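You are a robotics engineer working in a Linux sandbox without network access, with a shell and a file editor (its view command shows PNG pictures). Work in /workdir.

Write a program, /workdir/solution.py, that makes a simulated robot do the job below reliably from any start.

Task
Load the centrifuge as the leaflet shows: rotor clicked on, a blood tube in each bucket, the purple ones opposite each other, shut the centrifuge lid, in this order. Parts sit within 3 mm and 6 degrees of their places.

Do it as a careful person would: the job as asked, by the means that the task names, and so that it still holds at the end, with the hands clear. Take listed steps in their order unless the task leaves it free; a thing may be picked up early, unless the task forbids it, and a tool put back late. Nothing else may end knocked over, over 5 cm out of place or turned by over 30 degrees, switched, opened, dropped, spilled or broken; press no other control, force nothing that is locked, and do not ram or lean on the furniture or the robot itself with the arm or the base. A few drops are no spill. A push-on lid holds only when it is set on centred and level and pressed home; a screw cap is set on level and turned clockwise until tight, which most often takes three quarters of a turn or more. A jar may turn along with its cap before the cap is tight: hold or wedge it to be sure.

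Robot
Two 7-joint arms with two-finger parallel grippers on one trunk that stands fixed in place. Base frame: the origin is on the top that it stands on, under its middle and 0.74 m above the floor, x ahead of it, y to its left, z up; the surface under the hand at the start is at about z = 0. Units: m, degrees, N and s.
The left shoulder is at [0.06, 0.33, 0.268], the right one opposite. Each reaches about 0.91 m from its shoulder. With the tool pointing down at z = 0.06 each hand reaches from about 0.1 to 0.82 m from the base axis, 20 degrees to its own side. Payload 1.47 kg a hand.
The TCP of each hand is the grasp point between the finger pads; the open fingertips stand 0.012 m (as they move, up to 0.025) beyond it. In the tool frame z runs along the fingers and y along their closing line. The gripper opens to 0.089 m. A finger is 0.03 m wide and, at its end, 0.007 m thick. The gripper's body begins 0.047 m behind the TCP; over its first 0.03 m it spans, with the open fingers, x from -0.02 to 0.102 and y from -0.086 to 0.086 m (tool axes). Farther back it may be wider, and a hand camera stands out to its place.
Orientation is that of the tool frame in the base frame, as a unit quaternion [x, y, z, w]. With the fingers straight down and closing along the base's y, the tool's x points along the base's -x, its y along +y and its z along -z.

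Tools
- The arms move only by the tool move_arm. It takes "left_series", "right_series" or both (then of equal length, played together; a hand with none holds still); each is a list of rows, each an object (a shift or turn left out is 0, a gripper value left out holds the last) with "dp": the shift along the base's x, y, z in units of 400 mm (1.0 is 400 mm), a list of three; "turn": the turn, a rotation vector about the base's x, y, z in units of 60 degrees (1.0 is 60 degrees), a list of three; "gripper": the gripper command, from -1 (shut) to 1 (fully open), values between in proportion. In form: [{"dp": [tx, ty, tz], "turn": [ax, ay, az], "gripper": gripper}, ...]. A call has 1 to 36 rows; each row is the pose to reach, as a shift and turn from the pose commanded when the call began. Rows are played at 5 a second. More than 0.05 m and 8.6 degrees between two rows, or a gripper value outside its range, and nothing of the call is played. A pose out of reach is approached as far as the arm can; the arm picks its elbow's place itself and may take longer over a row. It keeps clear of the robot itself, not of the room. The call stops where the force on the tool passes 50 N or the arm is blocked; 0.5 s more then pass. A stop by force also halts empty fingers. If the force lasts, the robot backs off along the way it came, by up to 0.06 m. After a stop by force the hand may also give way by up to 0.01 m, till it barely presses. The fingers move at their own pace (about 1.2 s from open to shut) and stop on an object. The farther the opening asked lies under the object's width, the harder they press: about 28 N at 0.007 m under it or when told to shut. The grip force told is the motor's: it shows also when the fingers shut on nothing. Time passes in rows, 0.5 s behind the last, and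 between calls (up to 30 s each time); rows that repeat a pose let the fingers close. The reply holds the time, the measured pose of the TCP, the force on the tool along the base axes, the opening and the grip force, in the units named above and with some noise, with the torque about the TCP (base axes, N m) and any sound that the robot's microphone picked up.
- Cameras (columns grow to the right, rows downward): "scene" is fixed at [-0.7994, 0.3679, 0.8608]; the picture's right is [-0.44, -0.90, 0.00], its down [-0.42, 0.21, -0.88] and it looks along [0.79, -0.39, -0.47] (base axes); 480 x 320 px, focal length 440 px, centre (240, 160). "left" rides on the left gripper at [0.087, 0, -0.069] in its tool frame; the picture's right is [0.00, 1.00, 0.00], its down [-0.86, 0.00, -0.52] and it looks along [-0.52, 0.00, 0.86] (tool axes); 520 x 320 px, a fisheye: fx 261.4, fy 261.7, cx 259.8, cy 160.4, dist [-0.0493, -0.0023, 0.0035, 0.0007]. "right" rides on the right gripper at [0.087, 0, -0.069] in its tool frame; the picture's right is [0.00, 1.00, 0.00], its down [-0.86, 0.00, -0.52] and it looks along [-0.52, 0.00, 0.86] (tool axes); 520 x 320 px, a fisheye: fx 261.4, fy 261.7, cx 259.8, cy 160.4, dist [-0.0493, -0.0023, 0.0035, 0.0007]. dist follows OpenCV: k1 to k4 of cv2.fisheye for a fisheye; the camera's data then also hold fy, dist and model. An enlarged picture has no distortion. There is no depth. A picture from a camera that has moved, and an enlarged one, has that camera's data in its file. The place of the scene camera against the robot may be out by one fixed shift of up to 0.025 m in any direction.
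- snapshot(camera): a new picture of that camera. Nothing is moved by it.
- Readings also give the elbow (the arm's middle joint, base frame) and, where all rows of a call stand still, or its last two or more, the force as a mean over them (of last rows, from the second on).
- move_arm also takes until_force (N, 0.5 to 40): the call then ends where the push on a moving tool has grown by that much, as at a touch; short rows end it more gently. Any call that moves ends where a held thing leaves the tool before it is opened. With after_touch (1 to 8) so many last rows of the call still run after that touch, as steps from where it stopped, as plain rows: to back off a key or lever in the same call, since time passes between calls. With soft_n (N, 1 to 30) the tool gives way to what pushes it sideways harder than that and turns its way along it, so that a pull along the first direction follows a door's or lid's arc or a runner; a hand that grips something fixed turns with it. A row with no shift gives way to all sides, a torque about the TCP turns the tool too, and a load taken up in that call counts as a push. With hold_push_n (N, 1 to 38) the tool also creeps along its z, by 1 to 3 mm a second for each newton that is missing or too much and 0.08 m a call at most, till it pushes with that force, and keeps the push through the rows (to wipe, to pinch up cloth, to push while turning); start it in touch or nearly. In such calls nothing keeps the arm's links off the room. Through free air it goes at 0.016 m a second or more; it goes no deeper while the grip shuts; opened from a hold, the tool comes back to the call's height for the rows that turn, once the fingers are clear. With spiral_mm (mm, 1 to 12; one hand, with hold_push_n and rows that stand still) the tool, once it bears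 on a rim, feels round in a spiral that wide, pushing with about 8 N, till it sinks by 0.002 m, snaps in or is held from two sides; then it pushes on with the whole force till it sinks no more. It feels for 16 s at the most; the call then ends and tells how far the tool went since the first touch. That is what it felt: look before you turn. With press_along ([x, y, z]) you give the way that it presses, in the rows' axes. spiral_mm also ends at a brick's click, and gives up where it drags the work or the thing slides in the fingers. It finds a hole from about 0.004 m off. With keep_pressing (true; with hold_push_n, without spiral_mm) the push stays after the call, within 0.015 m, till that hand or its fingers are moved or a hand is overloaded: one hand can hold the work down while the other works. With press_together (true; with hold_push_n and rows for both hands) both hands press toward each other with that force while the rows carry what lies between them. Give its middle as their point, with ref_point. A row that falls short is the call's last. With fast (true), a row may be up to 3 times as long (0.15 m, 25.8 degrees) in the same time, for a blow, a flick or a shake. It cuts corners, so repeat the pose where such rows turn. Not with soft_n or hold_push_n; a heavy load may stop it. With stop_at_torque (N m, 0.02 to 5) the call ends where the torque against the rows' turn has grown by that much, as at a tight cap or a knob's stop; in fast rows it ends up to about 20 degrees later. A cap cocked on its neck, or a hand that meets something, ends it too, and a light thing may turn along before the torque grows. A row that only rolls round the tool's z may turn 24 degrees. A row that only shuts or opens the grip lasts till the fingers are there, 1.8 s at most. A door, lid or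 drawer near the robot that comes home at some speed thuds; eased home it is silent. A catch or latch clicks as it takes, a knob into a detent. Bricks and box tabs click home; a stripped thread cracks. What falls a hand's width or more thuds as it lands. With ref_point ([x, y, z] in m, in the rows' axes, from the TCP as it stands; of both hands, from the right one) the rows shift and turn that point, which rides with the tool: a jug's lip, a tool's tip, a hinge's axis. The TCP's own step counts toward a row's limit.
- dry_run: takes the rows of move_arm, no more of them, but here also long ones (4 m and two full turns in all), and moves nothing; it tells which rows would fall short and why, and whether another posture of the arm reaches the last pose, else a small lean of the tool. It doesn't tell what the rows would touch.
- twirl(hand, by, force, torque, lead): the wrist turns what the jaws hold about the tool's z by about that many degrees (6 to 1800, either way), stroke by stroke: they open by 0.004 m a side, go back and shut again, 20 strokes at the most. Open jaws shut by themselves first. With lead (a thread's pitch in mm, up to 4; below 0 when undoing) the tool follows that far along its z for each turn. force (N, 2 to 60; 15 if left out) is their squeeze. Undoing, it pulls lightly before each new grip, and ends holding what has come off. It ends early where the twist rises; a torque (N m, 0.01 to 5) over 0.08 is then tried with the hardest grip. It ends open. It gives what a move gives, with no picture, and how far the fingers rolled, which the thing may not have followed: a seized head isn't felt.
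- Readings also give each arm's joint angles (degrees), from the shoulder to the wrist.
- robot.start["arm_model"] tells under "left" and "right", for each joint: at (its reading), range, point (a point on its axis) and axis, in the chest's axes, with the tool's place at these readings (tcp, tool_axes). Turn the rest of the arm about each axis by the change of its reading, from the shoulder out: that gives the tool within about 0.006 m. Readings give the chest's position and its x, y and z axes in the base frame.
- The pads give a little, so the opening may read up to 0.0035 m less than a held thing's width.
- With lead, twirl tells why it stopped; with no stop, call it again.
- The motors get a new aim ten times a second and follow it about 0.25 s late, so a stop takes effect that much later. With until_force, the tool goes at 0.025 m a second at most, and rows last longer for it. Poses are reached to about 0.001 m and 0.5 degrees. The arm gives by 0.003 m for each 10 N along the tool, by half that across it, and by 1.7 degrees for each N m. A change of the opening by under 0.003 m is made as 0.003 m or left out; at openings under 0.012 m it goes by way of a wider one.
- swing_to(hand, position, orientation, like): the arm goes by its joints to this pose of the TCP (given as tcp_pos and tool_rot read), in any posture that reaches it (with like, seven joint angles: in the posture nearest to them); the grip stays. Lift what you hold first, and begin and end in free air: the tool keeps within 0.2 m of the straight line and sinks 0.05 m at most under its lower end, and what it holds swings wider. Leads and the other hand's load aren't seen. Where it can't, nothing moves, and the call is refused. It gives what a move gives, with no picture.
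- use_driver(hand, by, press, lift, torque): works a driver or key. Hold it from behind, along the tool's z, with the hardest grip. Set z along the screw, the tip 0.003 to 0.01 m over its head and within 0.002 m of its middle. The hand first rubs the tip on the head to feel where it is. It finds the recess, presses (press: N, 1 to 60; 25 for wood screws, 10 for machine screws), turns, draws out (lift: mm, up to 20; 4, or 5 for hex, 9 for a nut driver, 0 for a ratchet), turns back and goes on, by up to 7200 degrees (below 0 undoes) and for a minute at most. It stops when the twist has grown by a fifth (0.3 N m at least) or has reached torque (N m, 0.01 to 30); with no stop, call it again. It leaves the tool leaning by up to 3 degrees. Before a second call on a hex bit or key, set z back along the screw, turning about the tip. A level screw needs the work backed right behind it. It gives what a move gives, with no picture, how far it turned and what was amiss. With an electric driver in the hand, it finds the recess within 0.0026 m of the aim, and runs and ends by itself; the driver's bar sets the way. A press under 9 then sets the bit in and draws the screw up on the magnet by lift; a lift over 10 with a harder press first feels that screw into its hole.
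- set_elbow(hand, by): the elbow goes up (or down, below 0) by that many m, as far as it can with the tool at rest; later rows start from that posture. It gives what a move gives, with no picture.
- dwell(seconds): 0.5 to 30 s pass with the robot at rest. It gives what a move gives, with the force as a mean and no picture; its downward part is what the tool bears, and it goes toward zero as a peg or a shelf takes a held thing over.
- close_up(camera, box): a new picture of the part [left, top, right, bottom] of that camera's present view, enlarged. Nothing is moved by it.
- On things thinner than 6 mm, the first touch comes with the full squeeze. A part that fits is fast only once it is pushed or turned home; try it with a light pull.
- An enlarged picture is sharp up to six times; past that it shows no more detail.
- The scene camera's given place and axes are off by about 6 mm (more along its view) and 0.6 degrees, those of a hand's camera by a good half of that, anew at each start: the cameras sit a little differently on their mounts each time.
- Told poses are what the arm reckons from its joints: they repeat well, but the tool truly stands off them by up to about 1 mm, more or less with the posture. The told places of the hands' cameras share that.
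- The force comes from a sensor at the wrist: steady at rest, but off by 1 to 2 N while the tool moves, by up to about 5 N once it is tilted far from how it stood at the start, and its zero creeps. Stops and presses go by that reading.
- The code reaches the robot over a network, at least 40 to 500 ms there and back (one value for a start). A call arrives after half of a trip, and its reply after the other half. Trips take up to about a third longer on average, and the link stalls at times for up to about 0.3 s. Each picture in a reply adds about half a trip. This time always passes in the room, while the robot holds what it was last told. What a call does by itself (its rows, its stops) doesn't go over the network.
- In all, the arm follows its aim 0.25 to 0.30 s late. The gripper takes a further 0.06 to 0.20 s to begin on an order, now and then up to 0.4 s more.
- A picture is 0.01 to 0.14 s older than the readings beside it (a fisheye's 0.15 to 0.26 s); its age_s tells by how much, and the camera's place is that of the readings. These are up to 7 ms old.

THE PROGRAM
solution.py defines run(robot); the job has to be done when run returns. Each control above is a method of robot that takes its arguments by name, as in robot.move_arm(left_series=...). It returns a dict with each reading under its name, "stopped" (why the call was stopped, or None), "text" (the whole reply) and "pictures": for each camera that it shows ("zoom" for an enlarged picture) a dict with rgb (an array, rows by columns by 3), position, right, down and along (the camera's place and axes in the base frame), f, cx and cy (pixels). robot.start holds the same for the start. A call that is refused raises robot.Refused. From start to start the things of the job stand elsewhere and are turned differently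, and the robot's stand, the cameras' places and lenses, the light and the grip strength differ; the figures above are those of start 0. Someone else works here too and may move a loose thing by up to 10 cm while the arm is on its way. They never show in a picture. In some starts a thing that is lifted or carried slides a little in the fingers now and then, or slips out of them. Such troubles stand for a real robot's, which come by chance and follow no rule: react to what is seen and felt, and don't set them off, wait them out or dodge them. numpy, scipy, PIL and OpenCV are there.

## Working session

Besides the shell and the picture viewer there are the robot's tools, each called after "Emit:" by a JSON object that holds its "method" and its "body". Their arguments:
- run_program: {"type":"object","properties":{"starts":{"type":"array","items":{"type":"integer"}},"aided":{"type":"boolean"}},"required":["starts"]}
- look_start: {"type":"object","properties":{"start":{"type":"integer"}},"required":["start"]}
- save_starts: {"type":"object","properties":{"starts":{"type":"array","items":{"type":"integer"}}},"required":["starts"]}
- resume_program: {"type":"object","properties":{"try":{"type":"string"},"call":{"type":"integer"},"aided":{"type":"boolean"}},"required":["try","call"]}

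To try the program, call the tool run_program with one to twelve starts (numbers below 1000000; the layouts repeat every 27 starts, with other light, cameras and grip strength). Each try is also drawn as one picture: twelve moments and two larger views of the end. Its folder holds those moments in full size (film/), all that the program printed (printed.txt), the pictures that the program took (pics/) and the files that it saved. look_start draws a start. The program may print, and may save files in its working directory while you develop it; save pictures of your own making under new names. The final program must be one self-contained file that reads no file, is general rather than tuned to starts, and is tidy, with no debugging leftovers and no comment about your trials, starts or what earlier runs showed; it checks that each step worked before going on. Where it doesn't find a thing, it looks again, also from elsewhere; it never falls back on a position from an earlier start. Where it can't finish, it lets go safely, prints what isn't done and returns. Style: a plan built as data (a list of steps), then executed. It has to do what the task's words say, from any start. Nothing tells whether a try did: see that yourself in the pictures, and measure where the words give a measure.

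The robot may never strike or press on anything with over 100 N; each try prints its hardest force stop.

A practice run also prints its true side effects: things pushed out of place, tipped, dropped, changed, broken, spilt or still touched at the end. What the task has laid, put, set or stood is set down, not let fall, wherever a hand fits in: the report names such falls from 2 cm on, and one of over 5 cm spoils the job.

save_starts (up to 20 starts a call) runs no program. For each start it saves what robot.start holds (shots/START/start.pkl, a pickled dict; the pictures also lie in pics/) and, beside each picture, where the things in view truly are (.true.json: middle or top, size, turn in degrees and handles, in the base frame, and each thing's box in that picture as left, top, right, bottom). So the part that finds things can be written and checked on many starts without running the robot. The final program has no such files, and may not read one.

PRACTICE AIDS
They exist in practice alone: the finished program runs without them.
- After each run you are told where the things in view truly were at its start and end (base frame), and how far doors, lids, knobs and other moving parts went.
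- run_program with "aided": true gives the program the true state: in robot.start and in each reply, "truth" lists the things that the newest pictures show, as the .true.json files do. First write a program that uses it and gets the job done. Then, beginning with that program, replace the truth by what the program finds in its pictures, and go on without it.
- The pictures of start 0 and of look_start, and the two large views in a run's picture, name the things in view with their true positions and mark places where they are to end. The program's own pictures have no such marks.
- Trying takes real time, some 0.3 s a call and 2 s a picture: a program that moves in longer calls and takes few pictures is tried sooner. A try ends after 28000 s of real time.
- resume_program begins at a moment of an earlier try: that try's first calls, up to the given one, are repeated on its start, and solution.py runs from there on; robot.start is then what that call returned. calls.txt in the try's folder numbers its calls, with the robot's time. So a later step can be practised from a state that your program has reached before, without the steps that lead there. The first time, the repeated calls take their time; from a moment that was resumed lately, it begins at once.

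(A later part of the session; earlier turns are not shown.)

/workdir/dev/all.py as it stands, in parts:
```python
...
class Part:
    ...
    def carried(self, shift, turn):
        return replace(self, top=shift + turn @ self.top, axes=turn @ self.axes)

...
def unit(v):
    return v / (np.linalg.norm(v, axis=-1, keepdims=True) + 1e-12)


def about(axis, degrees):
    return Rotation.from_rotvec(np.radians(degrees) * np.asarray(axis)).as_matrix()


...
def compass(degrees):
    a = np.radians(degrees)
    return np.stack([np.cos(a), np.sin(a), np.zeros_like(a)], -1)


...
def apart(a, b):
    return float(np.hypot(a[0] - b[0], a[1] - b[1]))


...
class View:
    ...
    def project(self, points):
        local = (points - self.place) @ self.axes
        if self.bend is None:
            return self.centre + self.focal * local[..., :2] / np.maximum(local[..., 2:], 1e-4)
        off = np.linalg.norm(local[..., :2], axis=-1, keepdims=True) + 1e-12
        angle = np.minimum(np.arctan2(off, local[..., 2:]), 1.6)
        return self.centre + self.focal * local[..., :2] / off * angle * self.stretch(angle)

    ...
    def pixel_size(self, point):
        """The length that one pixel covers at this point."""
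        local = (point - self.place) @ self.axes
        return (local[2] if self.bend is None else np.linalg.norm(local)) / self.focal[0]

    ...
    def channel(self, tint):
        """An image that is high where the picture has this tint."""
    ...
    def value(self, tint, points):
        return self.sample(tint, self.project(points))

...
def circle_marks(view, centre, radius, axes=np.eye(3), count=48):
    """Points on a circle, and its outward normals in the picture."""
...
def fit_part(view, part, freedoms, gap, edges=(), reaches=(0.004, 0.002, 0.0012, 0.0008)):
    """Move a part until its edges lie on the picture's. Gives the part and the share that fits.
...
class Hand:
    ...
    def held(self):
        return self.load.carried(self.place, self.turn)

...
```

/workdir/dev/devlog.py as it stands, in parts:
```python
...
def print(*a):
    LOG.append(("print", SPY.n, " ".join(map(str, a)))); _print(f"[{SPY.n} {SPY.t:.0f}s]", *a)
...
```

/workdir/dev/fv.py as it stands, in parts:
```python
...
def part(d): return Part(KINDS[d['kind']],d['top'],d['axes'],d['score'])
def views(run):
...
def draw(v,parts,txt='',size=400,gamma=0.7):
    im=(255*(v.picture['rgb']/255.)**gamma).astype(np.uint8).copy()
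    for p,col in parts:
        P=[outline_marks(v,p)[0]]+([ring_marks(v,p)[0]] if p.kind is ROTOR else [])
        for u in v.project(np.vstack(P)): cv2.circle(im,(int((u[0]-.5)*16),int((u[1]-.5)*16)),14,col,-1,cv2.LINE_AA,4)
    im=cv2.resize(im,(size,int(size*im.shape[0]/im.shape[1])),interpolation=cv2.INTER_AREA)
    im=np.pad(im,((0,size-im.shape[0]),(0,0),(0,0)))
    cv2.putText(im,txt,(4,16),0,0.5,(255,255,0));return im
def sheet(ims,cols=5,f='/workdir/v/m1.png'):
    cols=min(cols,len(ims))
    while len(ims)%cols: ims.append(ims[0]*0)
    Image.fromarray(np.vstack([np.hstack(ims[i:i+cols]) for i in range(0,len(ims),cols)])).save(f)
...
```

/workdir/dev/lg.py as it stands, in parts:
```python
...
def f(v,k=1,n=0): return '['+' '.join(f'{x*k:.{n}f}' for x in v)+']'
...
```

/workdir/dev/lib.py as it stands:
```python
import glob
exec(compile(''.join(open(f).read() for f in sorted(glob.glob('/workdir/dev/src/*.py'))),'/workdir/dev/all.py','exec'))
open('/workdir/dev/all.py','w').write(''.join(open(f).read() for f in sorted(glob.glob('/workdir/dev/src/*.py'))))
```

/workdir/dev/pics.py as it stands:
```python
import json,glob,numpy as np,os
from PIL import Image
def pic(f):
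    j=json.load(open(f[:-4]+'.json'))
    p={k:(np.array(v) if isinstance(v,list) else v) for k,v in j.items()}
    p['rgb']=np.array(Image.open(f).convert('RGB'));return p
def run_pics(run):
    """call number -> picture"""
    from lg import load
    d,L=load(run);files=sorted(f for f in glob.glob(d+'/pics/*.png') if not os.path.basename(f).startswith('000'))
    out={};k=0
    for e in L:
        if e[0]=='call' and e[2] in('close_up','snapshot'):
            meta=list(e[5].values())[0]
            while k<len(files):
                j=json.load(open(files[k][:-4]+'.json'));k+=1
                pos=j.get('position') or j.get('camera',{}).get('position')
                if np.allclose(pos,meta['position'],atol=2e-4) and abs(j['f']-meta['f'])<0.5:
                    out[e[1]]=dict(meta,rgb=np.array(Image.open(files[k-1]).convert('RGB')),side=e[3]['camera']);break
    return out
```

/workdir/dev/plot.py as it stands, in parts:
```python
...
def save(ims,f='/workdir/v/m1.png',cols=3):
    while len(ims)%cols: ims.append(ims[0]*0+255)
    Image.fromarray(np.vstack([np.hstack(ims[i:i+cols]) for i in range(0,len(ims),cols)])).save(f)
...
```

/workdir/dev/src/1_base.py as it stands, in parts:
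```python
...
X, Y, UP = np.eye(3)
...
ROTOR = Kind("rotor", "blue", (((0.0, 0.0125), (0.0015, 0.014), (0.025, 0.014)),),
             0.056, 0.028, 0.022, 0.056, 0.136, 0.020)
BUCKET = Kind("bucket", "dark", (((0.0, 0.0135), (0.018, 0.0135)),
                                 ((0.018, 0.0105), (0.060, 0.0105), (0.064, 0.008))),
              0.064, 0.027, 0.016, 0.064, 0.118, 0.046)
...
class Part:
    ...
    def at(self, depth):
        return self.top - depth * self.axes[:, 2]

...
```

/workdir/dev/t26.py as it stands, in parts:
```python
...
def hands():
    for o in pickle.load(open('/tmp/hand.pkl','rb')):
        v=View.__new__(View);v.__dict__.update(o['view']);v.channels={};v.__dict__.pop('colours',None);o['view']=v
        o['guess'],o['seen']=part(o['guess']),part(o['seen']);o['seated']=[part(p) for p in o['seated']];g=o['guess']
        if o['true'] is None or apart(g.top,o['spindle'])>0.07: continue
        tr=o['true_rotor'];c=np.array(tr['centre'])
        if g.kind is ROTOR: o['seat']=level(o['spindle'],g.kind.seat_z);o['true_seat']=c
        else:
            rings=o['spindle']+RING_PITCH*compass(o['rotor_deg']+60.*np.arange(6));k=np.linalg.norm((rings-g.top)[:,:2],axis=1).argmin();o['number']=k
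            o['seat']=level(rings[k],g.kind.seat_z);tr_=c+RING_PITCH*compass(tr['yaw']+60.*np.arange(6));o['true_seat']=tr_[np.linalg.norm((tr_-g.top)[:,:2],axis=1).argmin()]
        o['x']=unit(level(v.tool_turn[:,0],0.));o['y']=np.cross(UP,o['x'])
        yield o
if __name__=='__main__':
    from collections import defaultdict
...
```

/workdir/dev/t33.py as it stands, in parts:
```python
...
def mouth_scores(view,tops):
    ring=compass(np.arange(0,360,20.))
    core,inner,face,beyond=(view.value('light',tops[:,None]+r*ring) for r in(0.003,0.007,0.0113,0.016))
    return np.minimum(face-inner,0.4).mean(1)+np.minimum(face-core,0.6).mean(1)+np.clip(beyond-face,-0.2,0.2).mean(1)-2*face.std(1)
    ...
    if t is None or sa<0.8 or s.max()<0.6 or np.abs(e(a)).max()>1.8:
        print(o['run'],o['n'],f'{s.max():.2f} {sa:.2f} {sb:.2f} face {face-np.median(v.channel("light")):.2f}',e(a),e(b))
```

```bash
cd /workdir/dev; sed -i 's/(((0.0, 0.0135), (0.018, 0.0135)),/(((0.0, 0.0135), (0.017, 0.0135)),/; s/((0.018, 0.0105), (0.060, 0.0105), (0.064, 0.008))/((0.017, 0.0105), (0.060, 0.0105), (0.064, 0.008))/' src/1_base.py; cat > t35.py <<'E'
from t26 import *
R=[];ims=[]
for o in hands():
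    g=o['guess'];v=o['view'];x,y,_=v.tool_turn.T;ax=g.axes[:,2];cr=np.cross(y,ax)
    M=np.array([o['x'],o['y'],UP])*1000
    a,sa=fit_part(v,g,[(y,STILL,0.0003),(ax,STILL,0.005)],o['gap'])
    b,sb=fit_part(v,g,[(y,STILL,0.0005),(ax,STILL,0.005),(STILL,y,4),(STILL,cr,2)],o['gap'])
    t=o['true'];c=np.array(t['centre']);foot=lambda p:p.at(p.kind.length)
    if t.get('tilt',0)>0:
        print(o['run'],o['n'],g.kind.name,'tilt',t['tilt'],'fit',np.degrees(np.arccos(b.axes[2,2])).round(1),f'{sa:.2f} {sb:.2f}',(M@(c-g.at(g.kind.length/2))).round(1),(M@(c-b.at(g.kind.length/2))).round(1));continue
    tf=c-g.kind.length/2*UP+(o['seat']-o['true_seat'])*[1,1,0]
    R.append(np.r_[[ROTOR,BUCKET,RED,PURPLE].index(g.kind),sa,sb,M@(tf-foot(g)),M@(tf-foot(a)),M@(tf-foot(b))])
R=np.array(R);np.set_printoptions(precision=2,suppress=True,linewidth=200,sign=' ')
for k in range(4):
    r=R[R[:,0]==k];print(k,len(r),'shares',np.percentile(r[:,1:3],[0,10,50],axis=0).T.ravel())
    if len(r): print(' mean',r[:,3:].mean(0));print(' std ',r[:,3:].std(0));print(' max ',np.abs(r[:,3:]).max(0))
E
python3 t35.py | tail -60
```

```text
20:126 100 bucket tilt 1 fit 0.8 0.75 0.80 [0.9 1.6 0.2] [1.  1.9 0. ]
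20:126 121 bucket tilt 1 fit 0.7 0.85 0.87 [ 1.   1.1 -0.3] [1.5 1.5 0.1]
20:126 159 bucket tilt 1 fit 1.0 0.71 0.76 [-1.4 -0.1 -0.1] [-0.9 -0.   0.2]
20:126 188 bucket tilt 1 fit 2.8 0.47 0.55 [0.9 1.  0.7] [ 0.6  0.4 -0.2]
20:126 290 red tube tilt 1 fit 3.4 0.88 0.96 [-0.  -0.8  0.2] [ 2.4 -0.1  0.5]
20:126 309 purple tube tilt 1 fit 4.9 0.92 1.00 [-1.4 -0.3 -0.2] [2.  0.3 0.4]
20:126 328 purple tube tilt 1 fit 5.1 0.85 1.00 [-1.5  0.8 -0. ] [2.1 1.7 0.5]
20:131 150 bucket tilt 1 fit 1.3 0.65 0.69 [-1.5 -0.2 -0.2] [-0.9 -0.4 -0.1]
20:131 207 bucket tilt 2 fit 1.2 0.72 0.73 [ 0.8  1.7 -0.3] [ 1.4  0.5 -0.4]
20:131 255 bucket tilt 3 fit 4.6 0.62 0.71 [-1.8 -0.8 -1.7] [-1.4  1.  -0.4]
20:131 370 red tube tilt 1 fit 0.5 0.96 0.96 [ 1.5  1.  -0.8] [1.6 0.6 1.4]
20:131 432 red tube tilt 1 fit 3.9 0.59 0.89 [-1.   0.4  0.5] [1.9 0.5 0.2]
20:118 163 bucket tilt 1 fit 1.0 0.67 0.75 [ 0.1 -0.6 -0.2] [ 0.5 -0.7  0.2]
20:119 72 bucket tilt 1 fit 0.8 0.76 0.91 [-2.   0.5 -0.5] [-1.5  0.6 -0.3]
20:119 181 bucket tilt 1 fit 1.0 0.63 0.76 [-1.1  0.   0.1] [-0.6 -0.3 -0.1]
20:119 202 red tube tilt 1 fit 6.7 0.96 0.96 [-0.1 -0.9 -0.5] [-4.9 -1.1 -1. ]
20:119 265 red tube tilt 1 fit 0.7 1.00 1.00 [ 1.5 -0.9  0. ] [ 1.9 -0.4  2.4]
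20:115 116 bucket tilt 1 fit 0.8 0.84 0.88 [ 1.2  0.9 -0. ] [1.1 1.3 0.9]
20:115 139 bucket tilt 1 fit 1.0 0.80 0.86 [ 1.  -0.5  0.7] [ 0.5 -0.2  0.2]
20:110 132 bucket tilt 1 fit 1.8 0.60 0.71 [-0.2 -0.9 -0.4] [ 0.7 -1.4 -0.5]
20:110 152 bucket tilt 1 fit 2.4 0.61 0.59 [-1.1 -0.8  0.5] [ 0.2 -1.5 -0. ]
20:110 172 bucket tilt 1 fit 1.8 0.64 0.67 [-1.6 -0.2 -0.1] [-0.6 -0.9  0.1]
20:110 235 red tube tilt 1 fit 2.6 0.96 0.96 [-0.1 -0.6  0.7] [ 1.7 -1.6  1.2]
20:110 254 red tube tilt 1 fit 6.1 0.85 1.00 [-0.4 -0.3  0.3] [ 4.1 -1.   0.8]
20:111 74 bucket tilt 1 fit 1.4 0.62 0.75 [-2.4  0.1 -0.1] [-1.7 -0.1 -0.6]
20:111 218 bucket tilt 1 fit 1.2 0.71 0.73 [-1.4  0.5 -0.1] [-1.   0.6  0. ]
20:111 240 red tube tilt 1 fit 5.2 0.67 0.96 [-0.4 -0.  -0. ] [3.1 0.3 0.6]
20:111 298 red tube tilt 1 fit 5.2 0.52 1.00 [-1.   0.3 -0.4] [ 2.7  0.6 -0.5]
20:111 318 purple tube tilt 1 fit 5.4 0.61 1.00 [-1.9 -0.1  0.4] [ 1.8 -0.1  0. ]
20:111 338 purple tube tilt 1 fit 4.6 0.73 0.88 [-1.   0.5 -0.1] [-4.5  0.4 -1.8]
20:113 65 bucket tilt 1 fit 0.9 0.77 0.74 [0.2 0.6 0.3] [0.2 0.8 0.6]
20:113 88 bucket tilt 1 fit 1.2 0.75 0.77 [-0.7 -0.1  0.2] [-0.5  0.2  0.6]
20:114 98 bucket tilt 1 fit 1.7 0.77 0.86 [ 1.5  0.4 -0.2] [1.1 0.5 1.5]
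20:114 125 bucket tilt 1 fit 1.2 0.82 0.89 [-0.  -0.3 -0.1] [ 0.2 -0.5  0.1]
20:114 167 bucket tilt 1 fit 0.7 0.72 0.71 [-0.  -1.7  0.4] [ 0.3 -1.3  1.2]
20:114 218 red tube tilt 1 fit 3.4 0.93 1.00 [-0.9  0.5 -0.6] [1.6 1.3 0.6]
20:114 276 red tube tilt 1 fit 3.8 0.89 1.00 [ 0.2  0.6 -0.2] [3.  1.4 1.4]
20:114 295 purple tube tilt 1 fit 3.7 0.89 1.00 [-0.1 -0.  -0.6] [2.6 1.  0.7]
20:116 129 bucket tilt 1 fit 0.9 0.80 0.80 [-0.2 -0.1 -0.2] [-0.  -0.3 -0. ]
20:116 176 bucket tilt 1 fit 1.1 0.64 0.70 [-0.2 -0.1  0.1] [-0.1  0.3  0.2]
20:116 322 red tube tilt 1 fit 4.9 0.88 1.00 [ 2.7 -0.   0.2] [6.4 0.1 1. ]
20:116 340 red tube tilt 1 fit 4.0 0.89 0.96 [ 2.2  0.2 -0.3] [5.3 0.1 0.6]
20:116 384 red tube tilt 1 fit 1.6 1.00 1.00 [ 0.6  0.6 -0.3] [1.6 0.8 1.1]
20:116 403 purple tube tilt 1 fit 2.6 1.00 1.00 [ 0.7  0.9 -0.3] [2.6 1.  1.2]
0 15 shares [ 0.38  0.43  0.51  0.42  0.48  0.58]
 mean [ 1.15  0.2  -0.39  1.15  0.39  0.6   1.7   0.52  0.9 ]
 std  [ 0.83  0.54  0.54  0.83  0.75  1.14  2.41  1.25  1.08]
 max  [ 3.01  1.02  1.86  3.    1.96  1.85  6.76  2.47  2.41]
1 44 shares [ 0.38  0.57  0.69  0.59  0.65  0.77]
 mean [-0.    0.18 -0.2  -0.    0.15  0.19  0.75  0.18  0.35]
 std  [ 0.99  0.68  0.37  0.99  0.74  1.04  1.64  1.03  1.1 ]
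 max  [ 2.2   1.8   1.    2.19  1.73  4.31  7.55  2.27  4.87]
2 27 shares [ 0.    0.71  0.92  0.76  0.9   1.  ]
 mean [ 0.58  0.26 -0.11  0.58  0.36  0.47  3.7   0.63  0.5 ]
 std  [ 0.82  0.86  0.39  0.82  0.99  0.85  7.77  1.45  1.53]
 max  [  2.22   1.81   0.98   2.21   2.42   2.51  24.55   3.46   5.92]
3 11 shares [ 0.    0.37  0.78  0.85  0.86  0.96]
 mean [ 0.34  0.15 -0.2   0.34  0.23  0.84 11.47  0.32  1.17]
 std  [ 0.58  0.67  0.46  0.58  0.87  1.38  7.96  1.29  0.85]
 max  [  1.1    1.52   0.75   1.1    2.57   4.    22.97   3.43   3.27]
```

```bash
cd /workdir/dev; cat > t36.py <<'E'
from t26 import *
T=[o for o in hands() if o['guess'].kind in TUBES]
ims=[]
for o in T[::3][:24]:
    v=o['view'];g=o['guess'];c=v.project(g.at(0.07));h=int(0.022/v.pixel_size(g.at(0.07)))
    im=v.picture['rgb'].copy();ctr=g.at(0.0768);d=unit(ctr-v.place);a=unit(np.cross(d,UP));b=np.cross(d,a)
    for t in np.radians(np.arange(0,360,20)):
        u=v.project(ctr+0.0062*(np.cos(t)*a+np.sin(t)*b));cv2.circle(im,(int(u[0]),int(u[1])),1,(0,255,0),-1)
    im=cv2.getRectSubPix(im,(2*h,2*h),tuple(map(float,c)));ims.append(cv2.resize(im,(200,200),interpolation=cv2.INTER_AREA))
sheet(ims,8)
E
python3 t36.py
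```

```text
(no output)
```

View /workdir/v/m1.png

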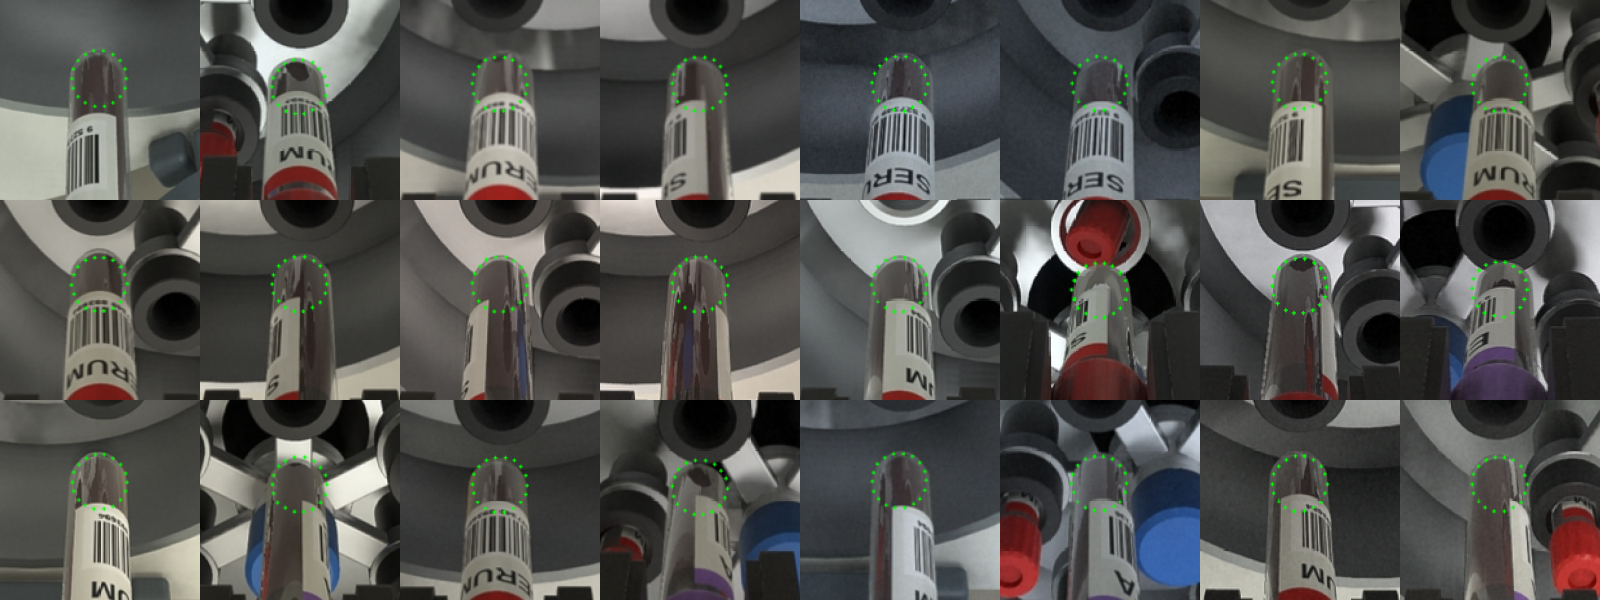

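```bash
cd /workdir/dev; cat > t37.py <<'E'
from t26 import *
import time
def foot_marks(view, tube):
    """The outline of a tube's round foot."""
    middle = tube.at(tube.kind.length - 0.0062)
    facing = Rotation.align_vectors([unit(view.place - middle)], [UP])[0].as_matrix()
    points, normals = circle_marks(view, middle, 0.0062, facing, 36)
    keep = (points - middle) @ tube.axes[:, 2] < 0
    return points[keep], normals[keep]
def fit_load(view, held, gap):
    kind, across = held.kind, view.tool_turn[:, 1]
    edges = [(outline_marks, kind.tint), {ROTOR: (ring_marks, "light"), BUCKET: (mouth_marks, "dark")}.get(kind, (foot_marks, "light"))]
    pads = held.at(kind.grip_depth - PAD_BACK)
    def fit(pitch, slide, loose):
        turn = about(across, pitch)
        start = held.carried(pads - turn @ (pads + slide * held.axes[:, 2]), turn)
        axis = start.axes[:, 2]
        freedoms = [(across, STILL, 0.0004), (axis, STILL, 0.005)] + [(STILL, across, 4), (STILL, np.cross(across, axis), 3)] * loose
        return fit_part(view, start, freedoms, gap, edges)
    straight = max((fit(0, slide, False) for slide in (0, 0.005, -0.005, 0.01)), key=lambda f: f[1])
    tipped = max((fit(pitch, slide, True) for pitch in (0,-5,5,-10,10,-16,16,-24,24,-34,34,-45,45) for slide in (0,0.006)), key=lambda f: f[1])
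    return straight,tipped
if __name__=='__main__':
  rng=np.random.default_rng(0);R=[];t0=time.time()
  for o in list(hands())[::2]:
    g=o['guess'];v=o['view'];y=v.tool_turn[:,1];foot=lambda p:p.at(p.kind.length);M=np.array([o['x'],o['y'],UP])*1000
    if o['true'].get('tilt',0)>1: continue
    for mode in(0,1):
        pitch=mode*rng.choice([-1,1])*rng.uniform(3,25);sl=mode*rng.uniform(-0.002,0.006)
        pads=g.at(g.kind.grip_depth-PAD_BACK-sl);T=about(y,pitch);h=g.carried(pads-T@pads,T);h=replace(h,top=h.top+sl*h.axes[:,2])
        (a,sa),(b,sb)=fit_load(v,h,o['gap'])
        R.append(np.r_[[ROTOR,BUCKET,RED,PURPLE].index(g.kind),mode,pitch,sa,sb,M@(foot(a)-foot(g)),M@(foot(b)-foot(g))])
  R=np.array(R);np.save('/tmp/R37.npy',R);print((time.time()-t0)/len(R))
  np.set_printoptions(precision=2,suppress=True,linewidth=200,sign=' ')
  for k in([0],[1],[2,3]):
    for m in(0,1):
        r=R[np.isin(R[:,0],k)&(R[:,1]==m)];P=lambda x:np.percentile(x,[0,10,50,90,100])
        print(k,m,len(r),'sa',P(r[:,3]),'gain',P(r[:,4]-r[:,3]),'\n     xa',P(r[:,5]),'za',P(r[:,7]),'\n     xb',P(r[:,8]),'zb',P(r[:,10]))
E
timeout 560 python3 t37.py
```

```text
0.689086816284094
[0] 0 8 sa [ 0.51  0.53  0.55  0.65  0.7 ] gain [-0.03 -0.02  0.05  0.15  0.19] 
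     xa [-0. -0. -0.  0.  0.] za [-1.56 -1.48 -0.31  1.6   1.64] 
     xb [-3.09 -0.98  0.41  2.32  3.28] zb [-2.33 -2.08 -1.62  0.17  1.52]
[0] 1 8 sa [ 0.29  0.34  0.49  0.55  0.61] gain [ 0.07  0.09  0.17  0.31  0.43] 
     xa [-19.52 -13.01  -0.83  12.29  15.38] za [-2.51 -1.84 -0.22  0.57  0.77] 
     xb [-3.11 -0.96  1.16  3.37  6.81] zb [-1.97 -1.96 -0.91  1.81  1.87]
[1] 0 43 sa [ 0.5   0.68  0.79  0.86  0.9 ] gain [-0.02  0.01  0.06  0.13  0.33] 
     xa [-0.   -0.   -0.    0.    0.01] za [-2.41 -0.72  0.17  0.84  1.34] 
     xb [-2.29 -1.66 -0.72  0.69  1.75] zb [-2.98 -1.55 -0.72  0.11  0.73]
[1] 1 43 sa [ 0.31  0.35  0.45  0.62  0.67] gain [ 0.15  0.18  0.31  0.51  0.54] 
     xa [-24.7  -23.16   4.96  24.11  27.1 ] za [-2.9  -0.78  1.08  4.22 13.62] 
     xb [-1.98 -0.87 -0.21  0.57  1.68] zb [-2.72 -1.19 -0.28  0.23  0.95]
[2, 3] 0 38 sa [ 0.61  0.72  0.82  0.92  0.95] gain [-0.19 -0.06  0.08  0.21  0.33] 
     xa [-0.01 -0.   -0.    0.    0.01] za [-2.25 -1.56 -0.29  0.81  0.97] 
     xb [-48.57 -21.15 -10.2    0.72  34.86] zb [-2.81 -1.78  0.25  5.66 28.74]
[2, 3] 1 38 sa [ 0.38  0.51  0.61  0.74  0.82] gain [ 0.01  0.16  0.28  0.43  0.55] 
     xa [-28.97 -24.99   6.55  26.52  31.09] za [-4.94 -1.58  1.39  7.57 13.51] 
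     xb [-45.5  -14.09  -0.64   6.07  24.78] zb [-2.37 -1.58 -0.25  2.7  40.28]
```

```bash
cd /workdir/dev; cat > t38.py <<'E'
from fv import *
from t33 import mouth_scores,top_marks
import glob
R=[];ims=[]
for d in sorted(glob.glob('/workdir/runs/019_*')+glob.glob('/workdir/runs/020_*')):
    run=d.split('/')[-1][:3]+':'+d.split('start')[-1]
    L,V=views(run);C={e[1]:e for e in L if e[0]=='call'}
    for i,e in enumerate(L):
        if e[0]=='enter' and e[2]=='check_seat':
            n=e[1]+1;f=next(x for x in L[i:] if x[0]=='fit_part')[2];g=part(f['guess']);v=V[n]
            if g.kind is ROTOR: print('rotor',round(f['share'],2),((f['seen']['top']-g.top)*1000).round(1),end='; ');continue
            name='bucket' if g.kind is BUCKET else 'blood tube'
            t=[t for t in C[n][4].get('truth',[]) if t['name']==name and np.linalg.norm(t['centre']-g.at(g.kind.length/2))<0.007]
            F=[(X,STILL,0.002),(Y,STILL,0.002)]
            if g.kind is BUCKET:
                p,s=fit_part(v,g,F,f['gap'],[(mouth_marks,'dark')]);face=np.median(v.value('light',p.top+0.0113*compass(np.arange(0,360,20.))))-np.median(v.channel('light'))
                row=[0,len(t),s,apart(p.top,g.top)*1000,mouth_scores(v,p.top[None])[0],face]
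            else:
                p,s=fit_part(v,g,F,f['gap']);row=[1,len(t),s,apart(p.top,g.top)*1000,v.value(g.kind.tint,np.array([p.at(d) for d in(0,.005,.01,.015)])).max(),0]
            R.append(row)
            if not t or s<0.7 or row[3]>3.5: ims.append(draw(v,[(p,(0,255,0))],f"{run} {n} {len(t)} {s:.2f}",size=260));print(run,n,np.round(row,2))
R=np.array(R);np.set_printoptions(precision=2,suppress=True,linewidth=200,sign=' ')
for k in(0,1): print(np.percentile(R[(R[:,0]==k)&(R[:,1]==1)][:,2:],[0,5,50,95,100],axis=0).T)
sheet(ims[:14],7)
E
python3 t38.py
```

```text
rotor 0.66 [-2.   0.2 -1.9]; rotor 0.76 [-0.1  0.2  0.1]; rotor 0.75 [0.1 0.3 0.7]; rotor 0.75 [0.1 0.1 1.7]; rotor 0.74 [-0.3  0.   1.1]; rotor 0.69 [-0.2  0.1  0.7]; rotor 0.83 [-1.2  0.3 -0.2]; rotor 0.66 [ 0.1  0.8 -0.3]; rotor 0.75 [-0.8  0.5  0.5]; 020:116 224 [ 0.    0.    0.33  2.06 -1.11 -0.26]
020:116 365 [1.   1.   0.69 0.43 1.   0.  ]
rotor 0.82 [-0.1  0.2  0.7]; rotor 0.71 [-0.1  0.5  0.4]; rotor 0.8 [-0.  -0.3  1.2]; rotor 0.83 [-0.5  0.3 -0.2]; rotor 0.75 [-1.1  0.1  0.2]; rotor 0.74 [-0.1 -0.3  1.4]; 020:131 131 [ 0.    0.    0.56  3.02 -0.99 -0.01]
020:131 289 [1. 0. 0. 0. 0. 0.]
020:131 295 [1.   0.   0.   0.   0.21 0.  ]
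020:131 357 [1. 0. 0. 0. 0. 0.]
020:131 419 [1. 0. 0. 0. 0. 0.]
020:131 486 [1.   0.   0.   0.   0.13 0.  ]
020:131 548 [1.   0.   0.3  5.31 1.   0.  ]
[[ 0.71  0.77  0.81  0.95  1.  ]
 [ 0.12  0.21  0.76  1.96  2.84]
 [ 0.62  0.77  0.89  1.01  1.08]
 [-0.87 -0.73 -0.48  0.11  0.16]]
[[ 0.69  0.91  0.97  0.98  1.  ]
 [ 0.22  0.35  0.85  1.58  2.09]
 [ 0.98  1.    1.    1.    1.  ]
 [ 0.    0.    0.    0.    0.  ]]
```

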